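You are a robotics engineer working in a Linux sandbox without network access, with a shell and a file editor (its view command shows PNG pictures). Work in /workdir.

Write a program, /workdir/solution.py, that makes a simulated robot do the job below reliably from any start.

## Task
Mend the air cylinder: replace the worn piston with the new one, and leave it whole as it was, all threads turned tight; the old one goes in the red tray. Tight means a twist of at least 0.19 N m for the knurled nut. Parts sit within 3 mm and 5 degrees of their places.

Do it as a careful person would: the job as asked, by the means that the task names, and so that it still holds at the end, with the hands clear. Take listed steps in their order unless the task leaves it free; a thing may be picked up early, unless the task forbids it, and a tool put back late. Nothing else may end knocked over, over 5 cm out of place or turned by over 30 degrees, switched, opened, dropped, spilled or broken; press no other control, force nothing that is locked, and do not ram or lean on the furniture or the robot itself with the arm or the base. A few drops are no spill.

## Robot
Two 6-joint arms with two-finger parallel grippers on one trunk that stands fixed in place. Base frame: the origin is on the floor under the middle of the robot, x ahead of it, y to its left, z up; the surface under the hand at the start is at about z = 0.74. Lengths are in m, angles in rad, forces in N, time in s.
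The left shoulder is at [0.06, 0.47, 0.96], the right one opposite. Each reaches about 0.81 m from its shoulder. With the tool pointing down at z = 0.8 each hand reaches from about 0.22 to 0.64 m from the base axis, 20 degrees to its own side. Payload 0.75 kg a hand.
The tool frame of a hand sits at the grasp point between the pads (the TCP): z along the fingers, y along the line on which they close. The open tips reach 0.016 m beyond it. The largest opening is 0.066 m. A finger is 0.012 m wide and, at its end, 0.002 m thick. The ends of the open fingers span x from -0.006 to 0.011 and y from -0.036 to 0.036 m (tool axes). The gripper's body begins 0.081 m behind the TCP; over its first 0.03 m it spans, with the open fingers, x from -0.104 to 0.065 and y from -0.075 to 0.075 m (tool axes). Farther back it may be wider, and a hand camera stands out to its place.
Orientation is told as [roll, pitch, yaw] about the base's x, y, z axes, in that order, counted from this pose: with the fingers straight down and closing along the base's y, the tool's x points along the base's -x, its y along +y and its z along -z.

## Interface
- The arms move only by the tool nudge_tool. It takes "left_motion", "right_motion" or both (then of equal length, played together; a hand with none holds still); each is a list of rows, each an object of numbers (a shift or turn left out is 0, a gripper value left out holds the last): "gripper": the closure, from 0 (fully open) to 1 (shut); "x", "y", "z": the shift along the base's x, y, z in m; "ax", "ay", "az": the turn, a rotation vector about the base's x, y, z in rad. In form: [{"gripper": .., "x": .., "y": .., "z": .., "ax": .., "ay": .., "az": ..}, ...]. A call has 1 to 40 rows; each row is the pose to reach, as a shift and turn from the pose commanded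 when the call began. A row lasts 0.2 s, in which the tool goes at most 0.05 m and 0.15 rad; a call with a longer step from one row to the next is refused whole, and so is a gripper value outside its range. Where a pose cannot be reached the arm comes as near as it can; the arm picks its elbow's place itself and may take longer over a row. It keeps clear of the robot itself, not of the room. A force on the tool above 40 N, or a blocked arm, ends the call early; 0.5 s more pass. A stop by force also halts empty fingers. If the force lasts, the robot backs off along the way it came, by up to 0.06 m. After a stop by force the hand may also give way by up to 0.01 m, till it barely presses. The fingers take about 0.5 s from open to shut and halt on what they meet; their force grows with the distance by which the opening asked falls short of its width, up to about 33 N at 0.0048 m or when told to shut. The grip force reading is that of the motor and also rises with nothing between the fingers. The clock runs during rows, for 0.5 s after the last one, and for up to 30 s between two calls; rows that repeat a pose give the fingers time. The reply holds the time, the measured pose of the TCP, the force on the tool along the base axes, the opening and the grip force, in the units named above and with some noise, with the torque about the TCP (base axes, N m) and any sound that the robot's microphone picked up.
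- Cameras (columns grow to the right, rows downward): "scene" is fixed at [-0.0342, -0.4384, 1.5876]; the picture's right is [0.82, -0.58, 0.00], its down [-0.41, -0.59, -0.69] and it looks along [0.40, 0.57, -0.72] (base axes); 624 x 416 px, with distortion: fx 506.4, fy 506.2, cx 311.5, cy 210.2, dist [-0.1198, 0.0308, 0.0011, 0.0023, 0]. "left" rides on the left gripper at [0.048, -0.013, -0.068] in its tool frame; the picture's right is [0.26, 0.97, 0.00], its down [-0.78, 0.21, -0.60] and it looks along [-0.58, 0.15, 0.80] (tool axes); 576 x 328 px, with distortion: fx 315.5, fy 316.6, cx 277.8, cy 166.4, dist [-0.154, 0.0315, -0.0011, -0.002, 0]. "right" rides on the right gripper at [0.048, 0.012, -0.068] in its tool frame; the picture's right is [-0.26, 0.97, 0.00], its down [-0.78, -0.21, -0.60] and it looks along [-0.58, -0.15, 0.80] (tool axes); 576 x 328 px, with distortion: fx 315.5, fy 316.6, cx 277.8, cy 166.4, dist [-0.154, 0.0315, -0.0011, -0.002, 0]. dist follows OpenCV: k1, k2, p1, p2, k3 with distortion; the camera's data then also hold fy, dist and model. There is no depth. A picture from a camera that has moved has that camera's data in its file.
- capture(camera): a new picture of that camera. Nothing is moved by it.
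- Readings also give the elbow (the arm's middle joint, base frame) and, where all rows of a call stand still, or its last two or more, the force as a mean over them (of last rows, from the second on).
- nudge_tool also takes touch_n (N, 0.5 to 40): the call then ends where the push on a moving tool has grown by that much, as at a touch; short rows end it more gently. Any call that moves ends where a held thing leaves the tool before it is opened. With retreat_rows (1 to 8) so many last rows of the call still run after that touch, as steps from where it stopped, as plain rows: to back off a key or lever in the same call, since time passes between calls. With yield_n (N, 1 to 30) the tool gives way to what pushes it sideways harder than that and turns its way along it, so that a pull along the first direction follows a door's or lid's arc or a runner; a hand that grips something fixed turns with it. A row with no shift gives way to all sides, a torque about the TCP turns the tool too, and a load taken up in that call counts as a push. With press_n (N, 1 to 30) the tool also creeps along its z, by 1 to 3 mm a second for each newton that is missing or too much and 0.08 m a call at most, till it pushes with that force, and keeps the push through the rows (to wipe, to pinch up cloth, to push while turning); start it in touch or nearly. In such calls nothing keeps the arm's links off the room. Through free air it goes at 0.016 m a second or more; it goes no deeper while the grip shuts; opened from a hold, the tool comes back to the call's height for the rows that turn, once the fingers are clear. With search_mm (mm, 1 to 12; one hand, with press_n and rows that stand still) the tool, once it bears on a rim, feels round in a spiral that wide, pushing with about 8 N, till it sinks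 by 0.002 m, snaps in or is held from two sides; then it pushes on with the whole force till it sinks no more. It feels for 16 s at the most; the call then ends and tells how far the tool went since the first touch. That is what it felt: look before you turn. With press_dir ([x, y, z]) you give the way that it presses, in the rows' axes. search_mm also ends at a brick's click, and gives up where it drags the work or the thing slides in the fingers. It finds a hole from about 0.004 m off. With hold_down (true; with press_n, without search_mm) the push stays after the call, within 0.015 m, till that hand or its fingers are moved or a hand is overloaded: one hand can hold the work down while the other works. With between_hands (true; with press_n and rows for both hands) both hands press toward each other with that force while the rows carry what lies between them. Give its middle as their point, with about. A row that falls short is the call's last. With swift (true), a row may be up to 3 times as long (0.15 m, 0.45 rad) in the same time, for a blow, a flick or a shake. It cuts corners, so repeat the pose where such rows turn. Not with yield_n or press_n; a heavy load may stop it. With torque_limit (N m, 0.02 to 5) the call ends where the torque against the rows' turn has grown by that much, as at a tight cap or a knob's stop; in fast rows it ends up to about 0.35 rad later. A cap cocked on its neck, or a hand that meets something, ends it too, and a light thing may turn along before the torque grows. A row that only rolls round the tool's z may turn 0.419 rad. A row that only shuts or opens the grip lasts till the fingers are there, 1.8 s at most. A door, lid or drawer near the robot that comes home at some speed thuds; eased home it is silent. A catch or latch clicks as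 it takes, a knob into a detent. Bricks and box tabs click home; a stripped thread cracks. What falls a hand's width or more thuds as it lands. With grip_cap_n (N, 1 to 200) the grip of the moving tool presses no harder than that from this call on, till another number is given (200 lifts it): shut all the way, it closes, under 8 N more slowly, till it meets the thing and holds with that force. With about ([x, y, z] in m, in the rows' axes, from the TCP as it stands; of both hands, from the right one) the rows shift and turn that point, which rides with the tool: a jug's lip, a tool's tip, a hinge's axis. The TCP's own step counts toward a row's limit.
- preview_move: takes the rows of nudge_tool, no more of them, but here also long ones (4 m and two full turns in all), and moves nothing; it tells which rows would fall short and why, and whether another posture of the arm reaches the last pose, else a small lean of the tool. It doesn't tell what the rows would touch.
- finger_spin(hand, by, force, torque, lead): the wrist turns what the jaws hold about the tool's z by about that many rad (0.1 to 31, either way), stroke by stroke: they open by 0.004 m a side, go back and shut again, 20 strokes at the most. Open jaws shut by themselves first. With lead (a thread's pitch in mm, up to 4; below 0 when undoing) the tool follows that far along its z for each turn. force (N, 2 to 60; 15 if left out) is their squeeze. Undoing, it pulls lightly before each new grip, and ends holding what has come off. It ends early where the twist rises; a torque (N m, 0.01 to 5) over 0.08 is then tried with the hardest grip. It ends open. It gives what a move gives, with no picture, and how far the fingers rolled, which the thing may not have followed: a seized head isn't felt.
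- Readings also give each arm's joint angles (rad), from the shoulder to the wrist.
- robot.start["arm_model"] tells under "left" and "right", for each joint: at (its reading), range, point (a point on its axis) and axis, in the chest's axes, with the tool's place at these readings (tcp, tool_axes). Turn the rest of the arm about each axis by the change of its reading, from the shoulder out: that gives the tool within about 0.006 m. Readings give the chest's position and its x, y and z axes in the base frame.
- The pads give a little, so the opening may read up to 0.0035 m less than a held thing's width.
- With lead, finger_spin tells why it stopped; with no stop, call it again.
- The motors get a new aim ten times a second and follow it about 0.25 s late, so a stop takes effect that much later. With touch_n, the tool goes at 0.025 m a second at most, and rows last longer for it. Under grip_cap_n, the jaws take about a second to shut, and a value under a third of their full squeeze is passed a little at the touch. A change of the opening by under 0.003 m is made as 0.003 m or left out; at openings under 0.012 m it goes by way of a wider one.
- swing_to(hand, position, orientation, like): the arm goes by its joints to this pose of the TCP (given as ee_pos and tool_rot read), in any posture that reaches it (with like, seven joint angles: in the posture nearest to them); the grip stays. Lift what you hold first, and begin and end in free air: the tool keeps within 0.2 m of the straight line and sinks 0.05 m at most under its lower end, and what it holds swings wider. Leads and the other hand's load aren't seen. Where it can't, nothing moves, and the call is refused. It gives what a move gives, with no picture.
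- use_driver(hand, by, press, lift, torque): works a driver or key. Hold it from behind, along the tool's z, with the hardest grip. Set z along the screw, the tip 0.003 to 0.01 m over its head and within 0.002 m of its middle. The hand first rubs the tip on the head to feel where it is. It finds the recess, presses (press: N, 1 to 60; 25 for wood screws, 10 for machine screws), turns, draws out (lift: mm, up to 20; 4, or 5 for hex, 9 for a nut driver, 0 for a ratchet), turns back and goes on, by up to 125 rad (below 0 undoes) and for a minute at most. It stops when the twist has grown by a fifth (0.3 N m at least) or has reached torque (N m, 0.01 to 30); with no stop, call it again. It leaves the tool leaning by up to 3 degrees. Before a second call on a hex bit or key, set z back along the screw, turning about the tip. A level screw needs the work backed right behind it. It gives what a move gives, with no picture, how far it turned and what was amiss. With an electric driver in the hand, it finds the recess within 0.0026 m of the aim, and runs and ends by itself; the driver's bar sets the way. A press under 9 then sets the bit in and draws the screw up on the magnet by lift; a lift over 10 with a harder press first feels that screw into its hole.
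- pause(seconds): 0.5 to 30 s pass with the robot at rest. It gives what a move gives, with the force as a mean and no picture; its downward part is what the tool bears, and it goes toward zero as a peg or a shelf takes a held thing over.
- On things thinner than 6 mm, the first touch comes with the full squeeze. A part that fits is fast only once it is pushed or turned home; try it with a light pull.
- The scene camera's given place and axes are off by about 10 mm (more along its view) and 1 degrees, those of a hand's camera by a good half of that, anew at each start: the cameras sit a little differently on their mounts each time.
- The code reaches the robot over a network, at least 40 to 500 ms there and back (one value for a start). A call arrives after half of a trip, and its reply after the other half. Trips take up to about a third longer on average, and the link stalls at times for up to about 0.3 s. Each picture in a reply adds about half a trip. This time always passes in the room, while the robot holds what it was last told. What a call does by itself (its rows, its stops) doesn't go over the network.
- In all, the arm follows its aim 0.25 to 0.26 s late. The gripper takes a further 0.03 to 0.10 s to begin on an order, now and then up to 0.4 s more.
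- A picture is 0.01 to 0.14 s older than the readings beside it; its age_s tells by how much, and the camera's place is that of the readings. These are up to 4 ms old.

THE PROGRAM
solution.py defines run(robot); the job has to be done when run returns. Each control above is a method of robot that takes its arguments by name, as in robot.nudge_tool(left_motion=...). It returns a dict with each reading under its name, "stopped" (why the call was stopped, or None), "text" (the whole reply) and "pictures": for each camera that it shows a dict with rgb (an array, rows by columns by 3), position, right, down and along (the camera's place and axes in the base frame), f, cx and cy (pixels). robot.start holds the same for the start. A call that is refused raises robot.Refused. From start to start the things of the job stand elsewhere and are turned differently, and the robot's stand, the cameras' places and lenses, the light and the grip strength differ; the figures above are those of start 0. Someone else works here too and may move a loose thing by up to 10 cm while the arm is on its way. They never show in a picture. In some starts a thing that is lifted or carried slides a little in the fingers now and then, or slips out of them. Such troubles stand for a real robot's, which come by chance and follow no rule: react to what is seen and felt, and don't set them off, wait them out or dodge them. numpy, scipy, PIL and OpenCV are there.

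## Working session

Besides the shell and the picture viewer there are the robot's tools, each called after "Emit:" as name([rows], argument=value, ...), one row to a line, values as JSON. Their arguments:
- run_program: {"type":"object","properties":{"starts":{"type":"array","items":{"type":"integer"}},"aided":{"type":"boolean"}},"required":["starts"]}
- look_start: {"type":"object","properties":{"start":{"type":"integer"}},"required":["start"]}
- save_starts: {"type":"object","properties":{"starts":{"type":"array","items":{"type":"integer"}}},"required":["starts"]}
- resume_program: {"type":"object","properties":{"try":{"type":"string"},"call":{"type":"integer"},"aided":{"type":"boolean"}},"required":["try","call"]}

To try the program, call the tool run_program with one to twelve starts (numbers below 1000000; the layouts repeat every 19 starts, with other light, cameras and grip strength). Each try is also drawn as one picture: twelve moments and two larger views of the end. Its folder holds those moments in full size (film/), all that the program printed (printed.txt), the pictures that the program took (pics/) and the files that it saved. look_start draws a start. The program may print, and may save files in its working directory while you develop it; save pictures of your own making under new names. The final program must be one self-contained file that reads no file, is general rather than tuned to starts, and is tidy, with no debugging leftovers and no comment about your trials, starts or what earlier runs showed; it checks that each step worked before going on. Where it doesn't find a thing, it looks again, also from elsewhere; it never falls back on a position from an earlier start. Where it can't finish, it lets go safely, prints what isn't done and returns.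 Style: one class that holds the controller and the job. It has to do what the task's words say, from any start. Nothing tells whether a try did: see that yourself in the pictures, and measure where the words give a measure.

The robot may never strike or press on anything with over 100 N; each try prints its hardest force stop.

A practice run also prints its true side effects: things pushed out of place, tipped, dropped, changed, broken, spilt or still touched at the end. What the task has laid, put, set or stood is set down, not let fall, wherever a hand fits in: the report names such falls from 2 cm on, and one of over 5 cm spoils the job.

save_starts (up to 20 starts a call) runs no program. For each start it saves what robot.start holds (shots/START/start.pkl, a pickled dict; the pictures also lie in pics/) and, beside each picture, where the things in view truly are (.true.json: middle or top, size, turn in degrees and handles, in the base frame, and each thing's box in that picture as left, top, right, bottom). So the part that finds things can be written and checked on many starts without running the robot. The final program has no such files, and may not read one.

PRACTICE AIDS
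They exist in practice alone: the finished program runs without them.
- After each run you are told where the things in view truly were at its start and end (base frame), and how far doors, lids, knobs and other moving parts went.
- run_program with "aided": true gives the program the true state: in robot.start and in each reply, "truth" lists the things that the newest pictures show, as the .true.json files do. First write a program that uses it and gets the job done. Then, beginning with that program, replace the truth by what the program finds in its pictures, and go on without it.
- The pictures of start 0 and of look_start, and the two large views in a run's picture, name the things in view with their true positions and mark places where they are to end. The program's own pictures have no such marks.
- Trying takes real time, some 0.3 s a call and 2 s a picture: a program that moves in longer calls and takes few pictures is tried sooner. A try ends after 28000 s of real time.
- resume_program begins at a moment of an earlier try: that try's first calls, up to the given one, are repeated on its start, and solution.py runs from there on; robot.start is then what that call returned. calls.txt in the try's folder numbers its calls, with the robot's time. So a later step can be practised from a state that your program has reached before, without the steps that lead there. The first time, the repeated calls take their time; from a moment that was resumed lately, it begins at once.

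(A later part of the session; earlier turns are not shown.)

```bash
cd /workdir; cat src/d_ctrl.py dev/hooks.py
```

```text
class CylinderRepair:
    """Controls both arms and does the job."""

    def __init__(self, robot):
        self.robot = robot
        self.reading = robot.start
        self.arms = {hand: self.make_arm(hand) for hand in HANDS}
        self.nuts = [make_part("nut", NUT, stud) for stud in STUDS]
        self.head = make_part("head", HEAD, (0, 0, 0))
        self.worn = make_part("worn piston", PISTON, (0, 0, BORE_FLOOR))
        self.new = make_part("new piston", PISTON, (0, 0, BORE_FLOOR))
        self.parts = self.nuts + [self.head, self.worn, self.new]
        self.cylinder = self.tray = None
        self.reserved = []
        self.bench = np.zeros(GRID.shape[:2], bool)
        self.corrections = {camera: np.eye(4) for camera in HANDS + ("scene",)}

    # ------------------------------------------------------------------------------ arm state

    def make_arm(self, hand):
        """The arm's model, with the wrist's roll counted about the tool's z, so that it tightens on either arm."""
        model, chest = self.robot.start["arm_model"][hand], np.array(self.robot.start["chest position"])
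        axes = np.array(model["axis"])[JOINTS]
        tool = frame(model["tcp"] + chest, Rotation.from_matrix(np.array(model["tool_axes"]).T).as_matrix())
        signs = np.r_[np.ones(5), np.sign(axes[5] @ tool[:3, 2])]
        arm = Record(axes=axes * (signs / np.linalg.norm(axes, axis=1))[:, None], signs=signs, tool=tool,
                     points=np.array(model["point"])[JOINTS] + chest, zero=np.array(model["at"])[JOINTS] * signs,
                     limits=np.array(model["range"])[JOINTS].T,
                     errors=np.zeros(15), covariance=None, sightings=[], mount=None, belief=None,
                     sag=SAG.copy(), strength=STRENGTH, part=None, grip=None, load=0.0, parked=False)
        arm.limits[0, 2] = STRAIGHT_ELBOW
        arm.command = arm.angles = self.read_angles(arm, hand)
        return arm

    def read_pose(self, hand):
        axes = Rotation.from_euler("xyz", self.reading[hand + "_tool_rot"]).as_matrix() @ TOOL_DOWN
        return frame(self.reading[hand + "_ee_pos"], axes)

    def read_angles(self, arm, hand):
        """Joint angles refined by the tool's pose, which reads more finely."""
        angles, pose = np.array(self.reading[hand + "_joint angles"])[JOINTS] * arm.signs, self.read_pose(hand)
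        now, jacobian = forward(arm, angles)
        weighted = jacobian.T * np.array([1e-4] * 3 + [1e-3] * 3) ** -2.0
        return angles + np.linalg.solve(weighted @ jacobian + np.eye(6) * 1e-3 ** -2, weighted @ pose_error(pose, now))

    def call(self, name, **arguments):
        try:
            reply = getattr(self.robot, name)(**arguments)
        except self.robot.Refused as refusal:
            raise RuntimeError("the robot refused a call: %s" % refusal) from refusal
        if "left_ee_pos" in reply:
            self.reading = reply
            for hand, arm in self.arms.items():
                arm.angles = self.read_angles(arm, hand)
                if arm.part:
                    arm.part.pose = self.true_pose(hand) @ arm.grip
        return reply

    def true_pose(self, hand, angles=None, errors=None):
        """Where the tool truly is: the readings, corrected by the joints' and the base's errors."""
        arm = self.arms[hand]
        errors = arm.errors if errors is None else errors
        return shifted(forward(arm, (arm.angles if angles is None else angles) + errors[:6])[0], errors[6:9])

    def solve(self, hand, goal, near=None):
        """The joint readings at which the tool truly has this pose; without near, with the wrist unwound."""
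        arm = self.arms[hand]
        near = np.r_[arm.angles[:5], 0.0] if near is None else near
        angles, error = backward(arm, shifted(goal, -arm.errors[6:9]), near + arm.errors[:6])
        if error > 1e-3:
            raise RuntimeError("a pose is out of the %s arm's reach" % hand)
        return angles - arm.errors[:6]

    def opening(self, hand):
        return self.reading[hand + "_opening"]

    def shoulder(self, hand):
        return self.arms[hand].points[1] + self.arms[hand].errors[6:9]

    def outward(self, hand, point):
        """The bearing of a point from the arm's shoulder."""
        return bearing(point - self.shoulder(hand))

    def stretch(self, hand, pose):
        return norm(apply(pose, (0, 0, -WRIST)) - self.shoulder(hand))

    def moment(self, hand, pose, load):
        wrist, tip = apply(pose, [(0, 0, -WRIST), (0, 0, 0)]) - self.arms[hand].points[1]
        return shoulder_moment(norm(wrist[:2]), wrist[2], norm(tip[:2]), load)

    def least_lean(self, hand, point, load=0.0):
        """How far the fingers must lean outward to lift a load at a point; below zero where there is some to spare."""
        away, leans = point - self.shoulder(hand), np.arange(-0.2, 1.0, 0.005)
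        out, up = norm(away[:2]) - WRIST * np.sin(leans), away[2] + WRIST * np.cos(leans)
        excess = np.maximum(np.hypot(out, up) - STRETCH, shoulder_moment(out, up, norm(away[:2]), load) - self.arms[hand].strength)
        return float(leans[excess < 0].min(initial=1.0 + max(excess[-1], 0)))

    def reachable(self, hand, pose, about=None):
        """The pose, leant outward about a point as far as the arm's reach requires."""
        about = pose[:3, 3] if about is None else about
        axis = np.cross(heading(self.outward(hand, about)), UP)
        for lean in np.arange(0, 1.2, 0.004):
            leant = turned_about(pose, about, lean * axis)
            if self.stretch(hand, leant) < STRETCH + 0.001:
                return leant
        raise RuntimeError("a place is out of the %s arm's reach" % hand)

    # ------------------------------------------------------------------------------ motion

    def send(self, hand, commands, opening=None, **options):
        """Play joint commands as rows of tool poses, after a row for a new opening; tells whether all ran."""
        arm = self.arms[hand]
        origin, rows, last = forward(arm, arm.command)[0], [], np.zeros(3)
        if opening is not None:
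            rows.append({"gripper": float(np.clip(1 - opening / FULL_OPENING, 0, 1))})
        for command in commands:
            step = pose_error(forward(arm, command)[0], origin)
            other = step[3:] * (1 - 2 * np.pi / max(norm(step[3:]), 1e-9))
            last = step[3:] = min(step[3:].copy(), other, key=lambda vector: norm(vector - last))
            rows.append(dict(zip(("x", "y", "z", "ax", "ay", "az"), step.tolist())))
        arm.parked = False
        stopped = self.call("nudge_tool", **{hand + "_motion": rows}, **options)["stopped"]
        if stopped:
            self.anchor(hand)
        elif commands:
            arm.command = commands[-1]
        if arm.part and not self.holds(hand, arm.part):
            name, arm.part.dropped, arm.part, arm.load = arm.part.name, True, None, 0.0
            raise RuntimeError("the %s slipped out of the fingers" % name)
        return not stopped

    def holds(self, hand, part):
        return 0.6 * part.width < self.opening(hand) < part.width + 0.005

    def holding_command(self, hand, angles):
        """The command under which the arm rests at these angles with its load."""
        arm = self.arms[hand]
        pose, jacobian = forward(arm, angles)
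        return angles + arm.sag + SAG_BY_MOMENT * self.moment(hand, pose, 0.0) + jacobian[2] * arm.load / STIFFNESS

    def anchor(self, hand):
        """Give the arm an absolute aim where it stands, so that its commanded pose is known exactly."""
        arm = self.arms[hand]
        arm.command = self.holding_command(hand, arm.angles)
        pose = forward(arm, arm.command)[0]
        with suppress(RuntimeError):
            self.call("swing_to", hand=hand, position=pose[:3, 3].tolist(), like=np.insert(arm.command * arm.signs, 2, 0.0).tolist(),
                      orientation=Rotation.from_matrix(pose[:3, :3] @ TOOL_DOWN).as_euler("xyz").tolist())

    def follow(self, hand, poses, opening=None, learn=False):
        """Lead the tool through these true poses, one row each, pushing the joints through their friction."""
        arm = self.arms[hand]
        angles, commands = arm.angles, []
        lead = arm.command - self.holding_command(hand, angles)
        for pose in poses:
            following = self.solve(hand, pose, angles)
            friction = FRICTION + FRICTION_BY_MOMENT * self.moment(hand, pose, arm.load)
            lead = np.clip(np.clip(lead, -friction, friction) + (following - angles) * friction / 0.0015, -friction, friction)
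            angles = following
            commands.append(self.holding_command(hand, angles) + lead)
        commands += [commands[-1], commands[-1], commands[-1] - 0.8 * lead]
        for first in range(0, len(commands), 39):
            if not self.send(hand, commands[first:first + 39], None if first else opening):
                if arm.load:
                    arm.strength = min(arm.strength, max(self.moment(hand, self.read_pose(hand), arm.load) - 0.06, 1.0))
                raise RuntimeError("the %s arm was held up" % hand)
        if learn and not arm.load:
            arm.sag += 0.1 * np.clip(angles - arm.angles, -0.01, 0.01)

    def move(self, hand, *goals, speed=0.12, **options):
        """Go straight from goal to goal, easing in and out."""
        starts = (self.true_pose(hand),) + goals
        self.follow(hand, [pose for a, b in zip(starts, goals) for pose in eased(a, b, speed)], **options)

    def rise(self, hand, height, speed=0.08, **options):
        self.move(hand, self.reachable(hand, raised(self.true_pose(hand), height)), speed=speed, **options)

    def roll(self, hand, angle, step=0.4, rise=0.0, **options):
        """Turn the wrist's last joint to this angle, the rest of the arm only rising."""
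        arm = self.arms[hand]
        goal = np.r_[backward(arm, raised(forward(arm, arm.command)[0], rise), arm.command)[0][:5], angle]
        count = int(abs(angle - arm.command[5]) / step) + 1
        return self.send(hand, list(np.linspace(arm.command, goal, count + 1)[1:]), **options)

    def set_opening(self, hand, opening):
        self.send(hand, [], opening)

    def travel(self, hand, goal, opening=None):
        """Go to a pose, passing above all that stands on the bench, once the other arm is out of the way."""
        for other in HANDS:
            if other != hand and self.cylinder is not None:
                self.park(other)
        self.cross(hand, goal, opening)

    def cross(self, hand, goal, opening=None):
        arm, start = self.arms[hand], self.true_pose(hand)
        lowest = apply(arm.grip, arm.part.outline) if arm.part else np.array([TIP * UP])
        tops = [heights_of(part).max() for part in self.parts if part.pose is not None and part is not arm.part]
        height = max([TABLE + HEAD_TOP + STUD_TOP] + tops) + 0.018 - min((lowest @ pose[2, :3]).min() for pose in (start, goal))
        winding, way = self.solve(hand, goal)[5], [goal]
        unwind = abs(winding - arm.angles[5]) > 1.2
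        if apart(start, goal) > 0.03 or angle_between(start, goal) > 0.6 or unwind:
            if start[2, 3] < height - 0.005:
                self.rise(hand, height - start[2, 3], 0.12)
            if goal[2, 3] < height - 0.005:
                way.insert(0, self.reachable(hand, raised(goal, height - goal[2, 3])))
            self.anchor(hand)
        if unwind:
            self.roll(hand, winding)
        self.move(hand, *way, speed=0.15, opening=opening, learn=True)

    def park(self, hand):
        """Take a hand to its own side, from where its camera overlooks the work."""
        arm = self.arms[hand]
        if not arm.parked:
            side = np.sign(self.shoulder(hand)[1])
            self.cross(hand, tool_pose(self.shoulder(hand) + (0.24, -0.03 * side, 0.1), -0.9 * side, 0.5), FULL_OPENING)
            arm.parked = True

    # ------------------------------------------------------------------------------ calibration

    def calibrate_camera(self, hand):
        """Find the camera's place on the hand from the open fingers in its picture."""
        arm, view = self.arms[hand], make_view(self.call("capture", camera=hand)["pictures"][hand])
        nominal, fingers = inverse(view.pose) @ self.read_pose(hand), finger_edges(self.opening(hand))

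        def edges_at(pose):
            return fingers[in_view(view, project(view, apply(pose, fingers[:, :3])))]

        guesses = slide_edges(view, edges_at, [raised(nominal, z) for z in np.arange(-0.024, 0.025, 0.003)], 60, 4)
        fit = max((fit_edges(view, edges_at, guess, [0.01] * 3 + [0.008] * 3, (10, 7, 5, 3, 2, 2), nominal)
                   for guess in guesses), key=lambda fit: fit.score)
        arm.mount = inverse(fit.pose)
        arm.belief = np.diag(np.array([0.05, 0.004, 0.004, 0.06, 0.06, 0.04, 0.02, 0.02, 0.005] + [0.01] * 6) ** -2.0)
        arm.belief[9:, 9:] += fit.information
        arm.covariance = np.linalg.inv(arm.belief)
        return fit.score > 0.75

    def camera_pose(self, hand, angles=None, errors=None):
        arm = self.arms[hand]
        errors = arm.errors if errors is None else errors
        return self.true_pose(hand, angles, errors) @ offset(errors[9:]) @ arm.mount

    def mount(self, hand):
        return offset(self.arms[hand].errors[9:]) @ self.arms[hand].mount

    def look(self, camera):
        """A new picture; for a hand, with the camera's true pose and the fingers noted."""
        view = make_view(self.call("capture", camera=camera)["pictures"][camera])
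        view.camera = camera
        if camera in HANDS:
            view.pose, view.angles = self.camera_pose(camera), self.arms[camera].angles
            add_fingers(view, self.mount(camera), self.opening(camera))
        return view

    def overview(self):
        """Pictures from the scene camera and from the parked hands."""
        views = [self.look(camera) for camera in ["scene"] + [hand for hand in HANDS if self.arms[hand].parked]]
        for view in views:
            view.pose = self.corrections[view.camera] @ view.pose
        return views

    def sensitivity(self, hand, angles):
        """How the cylinder seems displaced, in its own frame, for each of the arm's errors."""
        errors = self.arms[hand].errors
        base = inverse(self.cylinder) @ self.camera_pose(hand, angles)
        return np.stack([offset_of(base @ inverse(self.camera_pose(hand, angles, errors + 1e-5 * unit)) @ self.cylinder)
                         for unit in np.eye(len(errors))], 1) / 1e-5

    def recalibrate(self, hand):
        """Fit the arm's errors to all its sightings of the cylinder."""
        arm = self.arms[hand]
        for _ in range(2 if len(arm.sightings) < 4 else 1):
            total, pull = arm.belief.copy(), -arm.belief @ arm.errors
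            for seen in arm.sightings:
                miss = offset_of(inverse(self.cylinder) @ self.camera_pose(hand, seen.angles) @ seen.pose)
                if len(arm.sightings) < 5:
                    seen.jacobian = self.sensitivity(hand, seen.angles)
                total += seen.jacobian.T @ seen.weight @ seen.jacobian
                pull += seen.jacobian.T @ seen.weight @ miss
            arm.covariance = np.linalg.inv(total)
            arm.errors = arm.errors + arm.covariance @ pull

    def cylinder_shapes(self):
        shapes = BODY + (COVER if self.head.seated else MOUTH)
        for nut, stud in zip(self.nuts, STUDS):
            shapes += nut_shapes(stud) if nut.seated else [rod(stud, 0.004, 0.0, STUD_TOP - 0.0004, ends=(False, True))]
        return shapes

    def loose_shapes(self, but=None):
        return [(part.shapes, part.pose) for part in self.parts if part.pose is not None and not part.seated and part is not but]

    def sight_cylinder(self, view, search=False):
        """Fit the cylinder in a hand's picture and improve that arm's calibration by it."""
        hand, arm, shapes = view.camera, self.arms[view.camera], self.cylinder_shapes()
        expected = inverse(view.pose) @ self.cylinder
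        jacobian = self.sensitivity(hand, view.angles)
        noise = np.diag(np.array([0.0003] * 3 + [0.0012] * 3) ** 2)
        spread = 4 * jacobian @ arm.covariance @ jacobian.T + 25 * noise
        covers = [(other, inverse(view.pose) @ pose) for other, pose in self.loose_shapes()]

        def edges_at(pose):
            return visible_edges(view, shapes, pose, covers)

        def best(guesses, windows=(10, 8, 6, 4, 3, 2, 2)):
            fits = [fit_edges(view, edges_at, guess, spread, windows, expected) for guess in guesses]
            return max(fits + [no_fit(expected)], key=merit)

        if search:
            trials = [shifted(expected @ frame(axes=turn(yaw * UP)), expected[:3, 3] * scale)
                      for yaw in (-0.07, 0, 0.07) for scale in (-0.06, 0, 0.06)]
            rough = best(slide_edges(view, edges_at, trials, 80)).pose
            fit = best([rough] + [rough @ frame(axes=turn(0.09 * heading(k * np.pi / 3))) for k in range(6)])
        else:
            fit = best([expected], (5, 3, 2, 2))
        if fit.score < (0.68 if search else 0.55) or fit.count < 60:
            return False
        weight = fit.information @ np.linalg.inv(np.eye(6) + noise @ fit.information)
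        arm.sightings.append(Record(angles=view.angles, pose=fit.pose, weight=weight, jacobian=jacobian))
        self.recalibrate(hand)
        view.pose = self.camera_pose(hand, view.angles)
        return True

    def view_pose(self, hand, point, distance, swing=0.0, lean=0.0):
        """A tool pose from which the camera sees the point clear of the fingers."""
        out = self.outward(hand, point)
        pose = turned_about(tool_pose(point, out + swing), point, lean * np.cross(heading(out), UP))
        pose = pose @ frame((0.3 * distance + 0.012, 0, -distance))
        return self.reachable(hand, raised(pose, 0.01), point) @ frame((0, 0, 0.01))

    def calibrate_arm(self, hand):
        """Look at the cylinder from several sides; tells whether it was there."""
        arm = self.arms[hand]
        for distance, swing, lean in ((0.14, 0, 0.1), (0.12, 0.9, 0), (0.13, 0, 0.3), (0.12, -0.9, 0), (0.17, 0.4, 0.2), (0.17, -0.4, 0)):
            if len(arm.sightings) < 4:
                self.travel(hand, self.view_pose(hand, self.cylinder[:3, 3], distance, swing, lean))
                view = self.look(hand)
                if self.sight_cylinder(view, search=True) and len(arm.sightings) > 2:
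                    self.note_bench(view)
        return len(arm.sightings) > 2

import sys, pickle, time, os, traceback, copy
np.set_printoptions(precision=4,suppress=True,linewidth=220)
_LOG=open('dev.log','w',buffering=1)
def log(*a): print(*a,file=_LOG)
def mm(v): return np.round(np.asarray(v)*1e3,1)
def overlay(view,items,name,sc=2):
    im=cv2.resize((255*(view.image.clip(0,255)/255.)**.75).astype(np.uint8),None,fx=sc,fy=sc,interpolation=cv2.INTER_CUBIC)
    for (shapes,pose),col in zip(items,((0,255,0),(255,0,255),(0,255,255),(255,255,0))*3):
        e=visible_edges(view,shapes,pose,[i for i in items if i[0] is not shapes])
        for p in project(view,apply(pose,e[:,:3])): cv2.circle(im,tuple(np.round((p+.5)*sc-.5).astype(int).tolist()),1,col,-1)
    cv2.imwrite(name,im[...,::-1])
_fs=fit_standing; _fe=fit_edges; _ft=fit_tray; FITS=[]; EFITS=[]
def fit_standing(*a,**k):
    f=_fs(*a,**k); FITS.append((round(f.score,2),f.count)); return f
def fit_edges(*a,**k):
    f=_fe(*a,**k); EFITS.append(f); return f
TN={'nut':'knurled nut','head':'cylinder head'}
def refresh(s):
    for p in s.parts:
        fresh=make_part(p.name,{'nut':NUT,'head':HEAD}.get(p.name,PISTON),p.seat[:3,3])
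        vars(p).update({k:v for k,v in vars(fresh).items() if k not in('pose','seated','dropped') or not hasattr(p,k)})
    s.reserved=[(q,p) if isinstance(p,np.ndarray) else (p,q) for p,q in s.reserved]
    s.reserved=[((HEAD if len(q)>2 or (isinstance(q[0],tuple) and q[0][0]>.05) else PISTON)['shapes'],p) for q,p in s.reserved]
    for a in s.arms.values(): a.limits[0,2]=STRAIGHT_ELBOW
class Dev(CylinderRepair):
    n=0; truth=None; shift=None; depth=0
    def call(self,name,**k):
        try: rep=super().call(name,**k)
        except RuntimeError as e: self.n+=1; log('!! REFUSED',name,e); raise
        self.n+=1
        if rep.get('truth'): self.truth=rep['truth']
        extra=[l for l in rep['text'].split('\n') if not l.startswith(('clock','left_','right_','chest','left joints','right joints','taken','stops so far'))]
        if extra: log('!! #%d t=%s'%(self.n,rep.get('clock')),name,'|',' / '.join(extra)[:230])
        return rep
    def look(self,camera):
        v=super().look(camera); v.n=self.n
        d={k:x for k,x in vars(v).items() if k not in('image','maps')}
        os.makedirs('caps',exist_ok=True); cv2.imwrite('caps/%04d_%s.png'%(self.n,camera),v.image.round().clip(0,255).astype(np.uint8)[...,::-1])
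        d['free']=np.packbits(d['free']); d['truth']=self.truth; d['cyl']=self.cylinder
        d['parts']=[(p.pose,p.seated) for p in self.parts]; d['grips']={h:(a.grip if a.part else None) for h,a in self.arms.items()}
        if camera in HANDS: d['tool']=self.true_pose(camera); d['opening']=self.opening(camera)
        pickle.dump(d,open('caps/%04d_%s.pkl'%(self.n,camera),'wb'))
        return v
    def show(self,h,tag='',ref=None):
        a=self.arms[h]; P=self.true_pose(h); r=self.reading
        ref=np.zeros(3) if ref is None else ref
        log('  #%d'%self.n,h[0],tag,'pos',*mm(P[:3,3]-ref),'| tilt %.2f'%tilt_of(P),'q7 %.2f'%a.angles[5],'| lag',*mm(a.command-self.holding_command(h,a.angles)).round().astype(int),'| F',*r[h+'_ft_force'],'Mz',r[h+'_ft_torque'][2],'| open',r[h+'_opening'],r[h+'_finger_force'])
    def vs(self,part,pose=None):
        pose=part.pose if pose is None else pose
        if not self.truth or self.cylinder is None: return ''
        if self.shift is None:
            t=[t for t in self.truth if t['name']=='cylinder head' and 'centre' in t]
            if not t: return ''
            self.shift=np.r_[np.array(t[0]['centre'][:2])-self.cylinder[:2,3],0]
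        c=apply(pose,(0,0,{'nut':.0085,'head':.001}.get(part.name,.0625)))+self.shift
        t=[t for t in self.truth if t['name']==TN.get(part.name,part.name) and 'centre' in t]
        if not t: return 'truth ?'
        t=min(t,key=lambda t:norm(t['centre']-c)); return 'err %s tilt %.1f/%s'%(mm(c-t['centre']),np.degrees(np.arccos(np.clip(pose[2,2],-1,1))),t['tilt'])
    def rel(self,pose): return None if pose is None else mm(pose[:3,3]-self.cylinder[:3,3])
    def calibrate_camera(self,h):
        EFITS.clear(); r=super().calibrate_camera(h); log('cam',h,round(max(f.score for f in EFITS),2)); return r
    def sight_cylinder(self,view,search=False):
        EFITS.clear(); e=inverse(view.pose)@self.cylinder; r=super().sight_cylinder(view,search)
        f=max(EFITS+[no_fit(e)],key=merit); log('  #%d'%self.n,'sight',view.camera,r,'%.2f'%f.score,f.count,*mm(offset_of(inverse(e)@f.pose))); return r
    def fit_near(self,view,part):
        FITS.clear(); p=super().fit_near(view,part); log(' #%d'%self.n,'near',part.name,FITS,self.rel(p),self.vs(part,p) if p is not None else 'NONE '+self.vs(part)); return p
    def scan(self,view,part,taken=(),fallen=True):
        FITS.clear(); p=super().scan(view,part,taken,fallen); log(' #%d'%self.n,'scan',view.camera,part.name,FITS,self.rel(p),self.vs(part,p) if p is not None else ''); return p
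    def find_tray(self,views):
        super().find_tray(views); log(' #%d'%self.n,'tray',self.rel(self.tray),round(np.degrees(bearing(self.tray[:3,0]))),[(np.round(np.array(t['centre'])-self.cylinder[:3,3]-self.shift,3),t['yaw']) for t in self.truth or [] if t['name']=='red tray' and 'centre' in t and self.shift is not None][:1])
    def locate(self,part,plan):
        t=super().locate(part,plan); log(' #%d'%self.n,'located',part.name,t.hand,'lean %.2f'%t.lean,'home' if t.home else self.rel(t.place)); self.dump('l%d'%self.n); return t
    def measure_grip(self,h):
        EFITS.clear(); a=self.arms[h]; g=a.grip; v=super().measure_grip(h); f=max(EFITS,key=merit)
        log('  #%d'%self.n,'grip',a.part.name,'%.2f'%f.score,f.count,len(EFITS),'contact',mm(apply(a.grip,a.part.contact*UP)),'axis',a.grip[:2,2].round(3),'at',self.rel(a.part.pose),self.vs(a.part),'F',self.reading[h+'_ft_force']); return v
    def stroke(self,h,nut,s,e,**o):
        try: super().stroke(h,nut,s,e,**o)
        finally: self.show(h,'stroke %.1f h=%.1f'%(e,self.nut_height(nut)*1e3),apply(self.cylinder,nut.seat[:3,3]))
    def rise(self,h,height,speed=0.08,**o):
        P=self.true_pose(h); super().rise(h,height,speed,**o)
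        if speed<0.05: self.show(h,'rise %.3f'%height,P[:3,3])
    def twist(self,h):
        t=super().twist(h)
        if self.__dict__.get('tn')!=self.n: self.tn=self.n; self.tw.append('%.2f:%.2f/%.2f'%(self.arms[h].angles[5],t,self.reading[h+'_ft_torque'][2]))
        return t
    def tighten(self,nut,tw):
        self.tw=[]
        try: r=super().tighten(nut,tw); log(' tightened',[n is nut for n in self.nuts].index(True),tw,round(nut.gave,2)); return r
        finally: log('   ',*self.tw)
    inrim=False
    def follow(self,h,poses,**o):
        super().follow(h,poses,**o)
        if self.inrim: p=self.arms[h].part; self.show(h,'rim %d part %s'%(len(poses),mm(p.pose[:3,3]-(self.cylinder@p.seat)[:3,3])),poses[-1][:3,3])
    def pass_rim(self,h,rim,depth,w):
        self.inrim=True; log('  pass_rim',rim,depth)
        try: super().pass_rim(h,rim,depth,w)
        finally: self.inrim=False
    def set_down(self,h,target,yaw=None):
        log(' #%d set_down'%self.n,self.arms[h].part.name,self.rel(target)); super().set_down(h,target,yaw)
    def release(self,h):
        p=self.arms[h].part; self.show(h,'release z=%s'%(str(mm(heights_of(p).min()-TABLE))+' tip %.2f'%np.arccos(np.clip(p.pose[2,2],-1,1)))); super().release(h)
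    def recover(self):
        e=sys.exc_info(); log('!! RECOVER',e[1],'|',' '.join(f.name for f in traceback.extract_tb(e[2]))); super().recover()
    def steps(self):
        def wrap_(k,name,f):
            def g():
                log('== #%d t=%s %s cpu %.0f'%(self.n,self.reading['clock'],name,time.process_time())); self.step=k; self.dump('s%d'%k); f()
            return name,g
        return [wrap_(k,n,f) for k,(n,f) in enumerate(super().steps())][self.first:self.last]
    first=0; last=99
    def dump(self,name):
        d={k:v for k,v in self.__dict__.items() if k not in('robot','reading')}
        pickle.dump(d,open(name+'.pkl','wb'))
    @classmethod
    def load(cls,robot,path):
        s=cls.__new__(cls); s.__dict__.update(pickle.load(open(path,'rb'))); s.robot=robot; s.reading=robot.start
        refresh(s)
        s.first=s.step
        return s
```

```bash
cd /workdir; sed -n 1,330p src/e_job.py
```

```text
    # ------------------------------------------------------------------------------ finding things

    def note_bench(self, view):
        self.bench |= is_bench(top_view(view, TABLE), self.cylinder[:3, 3])

    def sweep(self, middle, radius):
        """Pictures of the bench round a point: from above it, from afar, then from all round."""
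        for step in [np.zeros(3)] + [radius * heading(angle) for angle in np.arange(6) * np.pi / 3]:
            point = np.r_[np.clip((middle + step)[0], 0.28, 0.56), np.clip((middle + step)[1], -0.35, 0.35), TABLE]
            hand = min(HANDS, key=lambda hand: norm(point - self.shoulder(hand)))
            if any(arm.part for arm in self.arms.values()):
                break
            self.travel(hand, self.view_pose(hand, point, 0.28), FULL_OPENING)
            yield self.look(hand)
            if not step.any():
                yield from self.overview()

    def find_cylinder(self):
        """Find the cylinder in an overview, and confirm it from close by with both hands."""
        middle = (self.shoulder("left") + self.shoulder("right")) / 2 + (0.36, 0, 0)
        for view in chain(self.overview(), self.sweep(middle, 0.17)):
            places = scan_places(view, TABLE + HEAD_TOP, middle, 0.35)
            for yaws in ((0,), np.arange(1, 12) * np.pi / 12):
                poses = [frame(place, turn(yaw * UP)) for place in places for yaw in yaws]
                fit = fit_standing(view, self.cylinder_shapes(), poses, 22, [0.01, 0.01, 0.015, 0.03, 0.03, 0.1])
                if fit.score > 0.6 and fit.count > 300:
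                    self.cylinder = frame(np.r_[fit.place[:2, 3], TABLE + HEAD_TOP], turn(bearing(fit.place[:3, 0]) * UP))
                    for part in self.nuts + [self.head, self.worn]:
                        part.pose = self.cylinder @ part.seat
                    if all(self.calibrate_arm(hand) for hand in HANDS):
                        return
                    for arm in self.arms.values():
                        arm.sightings, arm.errors, arm.covariance = [], np.zeros(15), np.linalg.inv(arm.belief)
                    break
        raise RuntimeError("the cylinder is not to be found")

    def fit_resting(self, view, part, points, tilt, reach, taken=()):
        """The best fit of a part that rests with this tilt within reach, in pixels, of one of these points."""
        spin = bearing((self.cylinder if part.pose is None else part.pose)[:3, 0])
        yaws = np.arange(0, 2 * np.pi, 3 * part.swing) if 0 < tilt < np.pi else part.yaws[:None if len(points) > 2 else 3]
        poses = [resting(part, point, turn((spin + yaw) * UP) @ turn((0, tilt, 0))) for point in points for yaw in yaws]
        spread = spread_about(frame(part.contact * UP, turn((0, -tilt, 0))), [0.006, 0.006, 0.0015, 0.012, 0.012, 0.2])
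        return fit_standing(view, part.shapes, poses, reach, spread, self.covers(part), [*taken, *self.twins(part)])

    def scan(self, view, part, taken=(), fallen=True):
        """The pose of a part that is on the bench somewhere in a view, or None."""
        middle, radius = (self.cylinder, 0.45) if part.pose is None else (part.pose, 0.25)
        points = scan_places(view, TABLE, middle[:3, 3], radius)
        for tilt in (0, *part.tilts[:fallen]):
            fit = self.fit_resting(view, part, points[points[:, 0] < self.cylinder[0, 3] + 0.2], tilt, 22, taken)
            if fit.score > 0.68 and fit.count > 30 and fit.place[0, 3] < self.cylinder[0, 3] + 0.2:
                return fit.place if self.is_itself(view, part, fit.place) else None
        return None

    def is_itself(self, view, part, pose):
        """Whether a piston seen here is the one meant; if its colour says otherwise, the other one is noted there."""
        if part.shapes is not self.new.shapes or self.height_on_seat(self.worn) < np.inf or self.height_on_seat(self.new) < np.inf:
            return True
        blue = blueness(view, apply(pose, circle((0, 0), 0.026, 0.02)[:, :3]))
        seen = part if blue is None or not is_upright(pose) else self.new if blue > RUST else self.worn
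        if seen is not part:
            seen.pose = pose
        return seen is part

    def covers(self, part):
        return [(self.cylinder_shapes(), self.cylinder)] + self.loose_shapes(part)

    def twins(self, part):
        return [other.pose[:3, 3] for other in self.parts if other.shapes is part.shapes and other is not part and other.pose is not None]

    def fit_near(self, view, part):
        """The pose of a part near its last known place, on the cylinder or on the bench, or None."""
        heights, fits = [TABLE], []
        if apart(part.pose, self.cylinder) < 0.09:
            for height in part.stops:
                fits.append(fit_standing(view, part.shapes[part.sunk:], [raised(self.cylinder @ part.seat, height)], 0,
                                         [0.0007, 0.0007, 0.003, 0.015, 0.015, 0.02], self.covers(part)))
                fits[-1].score += 0.08
            heights.append(self.cylinder[2, 3] + part.ledge + part.foot)
        if max([fit.score for fit in fits], default=0) < 0.8:
            points = [np.r_[middle_of(part)[:2], height] for height in heights]
            fits.append(max((self.fit_resting(view, part, points, tilt, 40) for tilt in (0, *part.tilts)), key=merit))
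        fit = max(fits, key=lambda fit: fit.score * (fit.count > 25))
        return fit.place if fit.score > 0.6 and fit.count > 25 and self.is_itself(view, part, fit.place) else None

    def look_pose(self, hand, part, lean):
        """A pose short of the grip on a part, from which the hand's camera sees all of it."""
        grasp = self.grasp_pose(hand, part, lean)
        if not is_upright(part.pose) or abs(slant(inverse(grasp) @ part.pose) - lean) > 0.25:
            return self.reachable(hand, grasp @ frame((0, 0, -0.045)))
        back = part.contact * (0.2 + np.sin(tilt_of(grasp))) * heading(yaw_of(grasp))
        return self.reachable(hand, shifted(grasp, 0.05 * UP - back))

    def locate(self, part, plan):
        """Bring a hand above a part and fix the part's pose; returns the plan made for it there."""
        part.seated, wrong = False, []
        views = self.sweep(part.pose[:3, 3], 0.12)
        for _ in range(12):
            trip = plan(part) if is_sound(part) else self.trip_to_look(part)
            self.travel(trip.hand, self.look_pose(trip.hand, part, min(trip.lean, MAX_LEAN)), part.span + 0.004)
            view, before = self.look(trip.hand), part.pose
            if apart(part.pose, self.cylinder) < 0.09:
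                self.sight_cylinder(view)
            pose = self.fit_near(view, part)
            if pose is None:
                wrong.append(part.pose[:3, 3])
                pose = next((pose for view in chain([view], views) if (pose := self.scan(view, part, wrong[1:])) is not None), None)
                if pose is None:
                    break
            elif norm(pose[:3, 3] - before[:3, 3]) < 0.012 and pose[:3, 2] @ before[:3, 2] > 0.9:
                part.pose = pose
                return trip
            part.pose = pose
        part.pose = frame(wrong[0], self.cylinder[:3, :3]) if wrong and part is not self.head else part.pose
        raise RuntimeError("the %s is not to be found" % part.name)

    def blanked(self, view):
        """The view without the worn piston, whose colour is much like the bench's."""
        blank(view, apply(inverse(view.pose) @ self.worn.pose, 1.08 * self.worn.shapes[0].corners))
        return view

    def watch(self):
        """Note from afar whether the tray or the new piston has been moved."""
        views = self.overview()
        if self.on_bench(self.new):
            pose = self.scan(views[0], self.new, fallen=False)
            self.new.pose = self.new.pose if pose is None else pose
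        pose = fit_tray([self.blanked(view) for view in views], self.tray[:3, 3], self.tray)
        self.tray = self.tray if pose is None else pose

    def find_tray(self, views):
        """Fix the tray's pose from these views, or from more if they leave it in doubt."""
        middle = (self.cylinder if self.tray is None else self.tray)[:3, 3]
        for more in chain([[]], ([view] for view in self.sweep(middle, 0.2))):
            views = views + more
            pose = fit_tray([self.blanked(view) for view in views], middle, self.tray)
            if pose is not None:
                self.tray = pose
                return
        raise RuntimeError("the red tray is not to be found")

    # ------------------------------------------------------------------------------ planning

    def obstacles(self, part):
        return self.covers(part) + [(TRAY, self.tray)]

    def height_on_seat(self, part, pose=None):
        """How far above its seat a part is, or infinity if it is not on that seat's axis."""
        seat, pose = self.cylinder @ part.seat, part.pose if pose is None else pose
        if pose is None or apart(pose, seat) > 0.003 or pose[2, 3] < seat[2, 3] - 0.005 or not is_upright(pose):
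            return np.inf
        return pose[2, 3] - seat[2, 3]

    def home(self, part):
        """Where a part is to end."""
        return raised(self.tray, TRAY_FLOOR) if part is self.worn else self.cylinder @ part.seat

    def lean_at(self, hand, part, pose, lifting):
        """The least lean with which an arm takes a part from this pose, or only lowers it there."""
        lift, sway = 0.03, 0.0
        if self.height_on_seat(part, pose) < np.inf:
            pose, lift, sway, lifting = self.cylinder @ part.seat, part.draw, part.sway, True
        point = pose[:3, 3] + (part.tips + TIP) * UP
        return max(self.least_lean(hand, point + lift * UP) + sway, self.least_lean(hand, point, part.weight * lifting), 0.0)

    def trip(self, part, start, end):
        """The arm and the lean that serve best to take a part from one pose to another."""
        trips = []
        for hand, arm in self.arms.items():
            lean = max(self.lean_at(hand, part, start, True), self.lean_at(hand, part, end, False))
            over_rod = max(heading(self.outward(hand, self.cylinder[:3, 3])) @ apply(frame(axes=self.cylinder[:3, :3]), part.seat[:3, 3]), 0)
            cost = lean * (1 + 30 * over_rod) + 0.1 * norm(start[:3, 3] - self.shoulder(hand)) + 0.015 * arm.parked
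            cost += 0.5 * max(norm(end[:2, 3] - self.shoulder(hand)[:2]) - 0.56, 0)
            trips.append(Record(hand=hand, lean=lean, cost=cost, place=end, home=False))
        return min(trips, key=lambda trip: trip.cost)

    def trip_to_look(self, part):
        return self.trip(part, part.pose, part.pose)

    def trip_aside(self, part):
        """The trip to that free place which makes both it and the later trip home easiest."""
        options = []
        for place in self.free_places(part, self.cylinder)[::2]:
            there, onward = self.trip(part, part.pose, place), self.trip(part, place, self.home(part))
            there.cost += onward.cost + 2 * max(onward.lean - MAX_LEAN, 0) + 0.3 * apart(place, self.cylinder)
            there.onward = onward.lean
            options.append(there)
        if not options:
            raise RuntimeError("there is no free place for the %s" % part.name)
        return min(options, key=lambda trip: trip.cost)

    def trip_home(self, part):
        """The trip home or, where that takes too much lean, to a place from which it takes less."""
        direct = self.trip(part, part.pose, self.home(part))
        direct.home = True
        if direct.lean > MAX_LEAN:
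            with suppress(RuntimeError):
                aside = self.trip_aside(part)
                if aside.onward < direct.lean - 0.1:
                    return aside
        return direct

    def can_reach(self, hand, pose):
        with suppress(RuntimeError):
            return self.stretch(hand, pose) < STRETCH + 0.002 and self.solve(hand, pose) is not None
        return False

    def grasp_pose(self, hand, part, lean):
        """The tool's pose for gripping a part, turned so that the hand is clear of other things."""
        out, things, fitted = self.outward(hand, part.pose[:3, 3]), self.obstacles(part), self.height_on_seat(part) < np.inf
        if part is self.head:
            yaws = [self.outward(hand, self.cylinder[:3, 3]) + bearing(part.pose[:3, 0]) - bearing(self.cylinder[:3, 0])]
        else:
            yaws = [out] if fitted else out + SWINGS[np.abs(SWINGS) * lean < 0.25]
        poses = [self.reachable(hand, gripping(part, tool_pose(UP, yaw, lean)[:3, :3]), middle_of(part)) for yaw in yaws]
        pose = min(poses, key=lambda pose: round(crowding(part, pose, things) + 0.01 * (tilt_of(pose) - lean), 3))
        if fitted or (is_upright(part.pose) and gaps(apply(pose, part.hand[4:]), things).min() > 0.002):
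            return pose
        return next((other for other in self.other_grasps(hand, part) if self.can_reach(hand, other)), pose)

    def other_grasps(self, hand, part):
        """Grips from all sides on a fallen or cramped part: first those that have room and let it be stood up."""
        things, axis, options = self.obstacles(part), part.pose[:3, 2], []
        for yaw, lean, side in product(bearing(axis) + np.arange(16) * np.pi / 8, (0.06, 0.35, 0.62, 0.75), (1, -1)):
            along = tool_pose(UP, yaw, lean)[:3, 2]
            across = side * np.cross(along, axis) / max(norm(np.cross(along, axis)), 1e-9)
            if abs(across[2]) < 0.36 and across.any():
                pose = gripping(part, np.c_[np.cross(across, along), across, along])
                held = slant(inverse(pose) @ part.pose)
                cost = crowding(part, pose, things) + crowding(part, pose @ frame((0, 0, -0.045)), things)
                cost += 0.02 * abs(held - np.clip(held, *part.leans)) + 0.02 * abs(across[2]) + 0.003 * lean
                options.append((cost + 0.001 * angle_between(pose, self.true_pose(hand)), pose))
        return [pose for _, pose in sorted(options, key=lambda option: option[0])]

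    def carrying(self, hand, target, yaw=None):
        """The tool's pose that puts the held part at the target; a round part may be turned to suit the yaw."""
        arm = self.arms[hand]
        pose = target @ inverse(arm.grip)
        if arm.part is not self.head:
            yaw = self.outward(hand, target[:3, 3]) if yaw is None else yaw
            pose = turned_about(pose, target[:3, 3], (yaw - yaw_of(pose)) * UP)
        return self.reachable(hand, pose, apply(target, arm.part.foot * UP))

    def placing(self, hand, place, yaw):
        """The tool's pose that rests the held part on a place: upright if the hand can lean so far, else on its side or top."""
        arm, point = self.arms[hand], apply(place, self.arms[hand].part.foot * UP)
        wanted = wrap(slant(arm.grip) - np.array([0, 1, -1, 2]) * np.pi / 2)
        leans = wanted.clip(*arm.part.leans)
        lean = leans[np.abs(wanted - leans).clip(min=0.4).argmin()]
        return self.reachable(hand, resting(arm.part, point, (tool_pose(UP, yaw, lean) @ arm.grip)[:3, :3]) @ inverse(arm.grip), point)

    def free_places(self, part, near):
        """Poses in which the part would stand on bare bench, clear of all else, the nearest to a pose first."""
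        cells = GRID[::2, ::2] + TABLE * UP
        room = cv2.distanceTransform(self.bench.astype(np.uint8), cv2.DIST_L2, 5)[::2, ::2] * CELL
        free = (room > max(0.9 * part.radius, 0.03)) & (np.abs(cells[..., 1] - self.cylinder[1, 3]) < 0.36 - 0.9 * part.radius)
        cells = cells[free & (cells[..., 0] > 0.26 + part.radius / 2) & (cells[..., 0] < self.cylinder[0, 3] + 0.1)]
        things = self.obstacles(part) + [(shapes, pose) for shapes, pose in self.reserved if shapes is not part.shapes]
        cells = cells[gaps(cells + 0.008 * UP, things) > max(part.radius + 0.012, 0.04)] - part.foot * UP
        return [frame(cell, self.cylinder[:3, :3]) for cell in cells[np.linalg.norm(cells - near[:3, 3], axis=1).argsort()]]

    # ------------------------------------------------------------------------------ handling

    def pick(self, hand, part, lean):
        """Grip a located part and lift it free."""
        arm, fitted = self.arms[hand], self.height_on_seat(part) < np.inf
        if fitted and part.name == "nut":
            self.unscrew(hand, part)
        else:
            grasp = self.grasp_pose(hand, part, lean)
            above = self.reachable(hand, raised(grasp, 0.03))
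            if angle_between(above, self.true_pose(hand)) > 0.6:
                self.travel(hand, above)
            self.move(hand, above, grasp, speed=0.06, opening=part.span, learn=True)
            self.set_opening(hand, 0.0)
        if not self.holds(hand, part):
            raise RuntimeError("the fingers missed the %s" % part.name)
        grip = inverse(self.true_pose(hand)) @ part.pose
        arm.part, arm.load = part, part.weight
        arm.grip = shifted(grip, (0, -apply(grip, part.contact * UP)[1], 0))
        pose = self.true_pose(hand)
        nearer = max(self.moment(hand, pose, arm.load) - arm.strength - 0.02, 0) / 2
        if nearer and not fitted:
            self.move(hand, shifted(pose, -nearer * heading(self.outward(hand, pose[:3, 3]))), speed=0.03)
        lift = 0.03 if is_upright(part.pose) else 0.02 + part.contact
        self.rise(hand, max(part.draw - self.height_on_seat(part), lift), 0.04)
        self.measure_grip(hand)

    def measure_grip(self, hand):
        """See how the held part now lies in the fingers; returns the picture."""
        arm, view = self.arms[hand], self.look(hand)
        part, back = arm.part, inverse(self.mount(hand))
        contact = apply(arm.grip, part.contact * UP)
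        spread = spread_about(inverse(arm.grip) @ frame(contact), [0.003, 0.0008, 0.003, 0.02, part.swing, 0.02])

        def edges_at(pose):
            return visible_edges(view, part.shapes, pose)

        guesses = [back @ turned_about(arm.grip, contact, (0, step * part.swing, 0)) for step in (0, -1, 1, -2, 2, -3, 3)]
        fits = [fit_edges(view, edges_at, guess, spread, (6, 4, 3, 2, 2)) for guess in guesses]
        if max(fit.score for fit in fits) < 0.75:
            guesses = [back @ shifted(turned_about(arm.grip, contact, (0, angle, 0)), slide * UP)
                       for angle in np.arange(-0.9, 0.91, part.swing) for slide in (-0.004, 0, 0.004, 0.008)]
            fits += [fit_edges(view, edges_at, guess, spread) for guess in slide_edges(view, edges_at, guesses, 24, 6)]
        fit = max(fits, key=merit)
        if fit.score > 0.45:
            arm.grip = inverse(back) @ fit.pose
            part.pose = self.true_pose(hand) @ arm.grip
        return view

    def release(self, hand):
        """Hand the part's weight over, open the fingers and draw them off."""
        arm = self.arms[hand]
        part, arm.load = arm.part, 0.0
        if part.weight:
            self.move(hand, self.true_pose(hand))
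        arm.part, part.dropped = None, False
        self.set_opening(hand, part.span)
        self.rise(hand, 0.05)

    def set_down(self, hand, place, yaw):
        self.travel(hand, self.placing(hand, raised(place, 0.035), yaw))
        self.measure_grip(hand)
        self.move(hand, self.placing(hand, raised(place, -0.002), yaw), speed=0.03)
        self.release(hand)

    def put_aside(self, hand, near):
        """Rest the held part on a free place near a pose; if it has to lie, then so that the next grip can right it."""
        self.watch()
```

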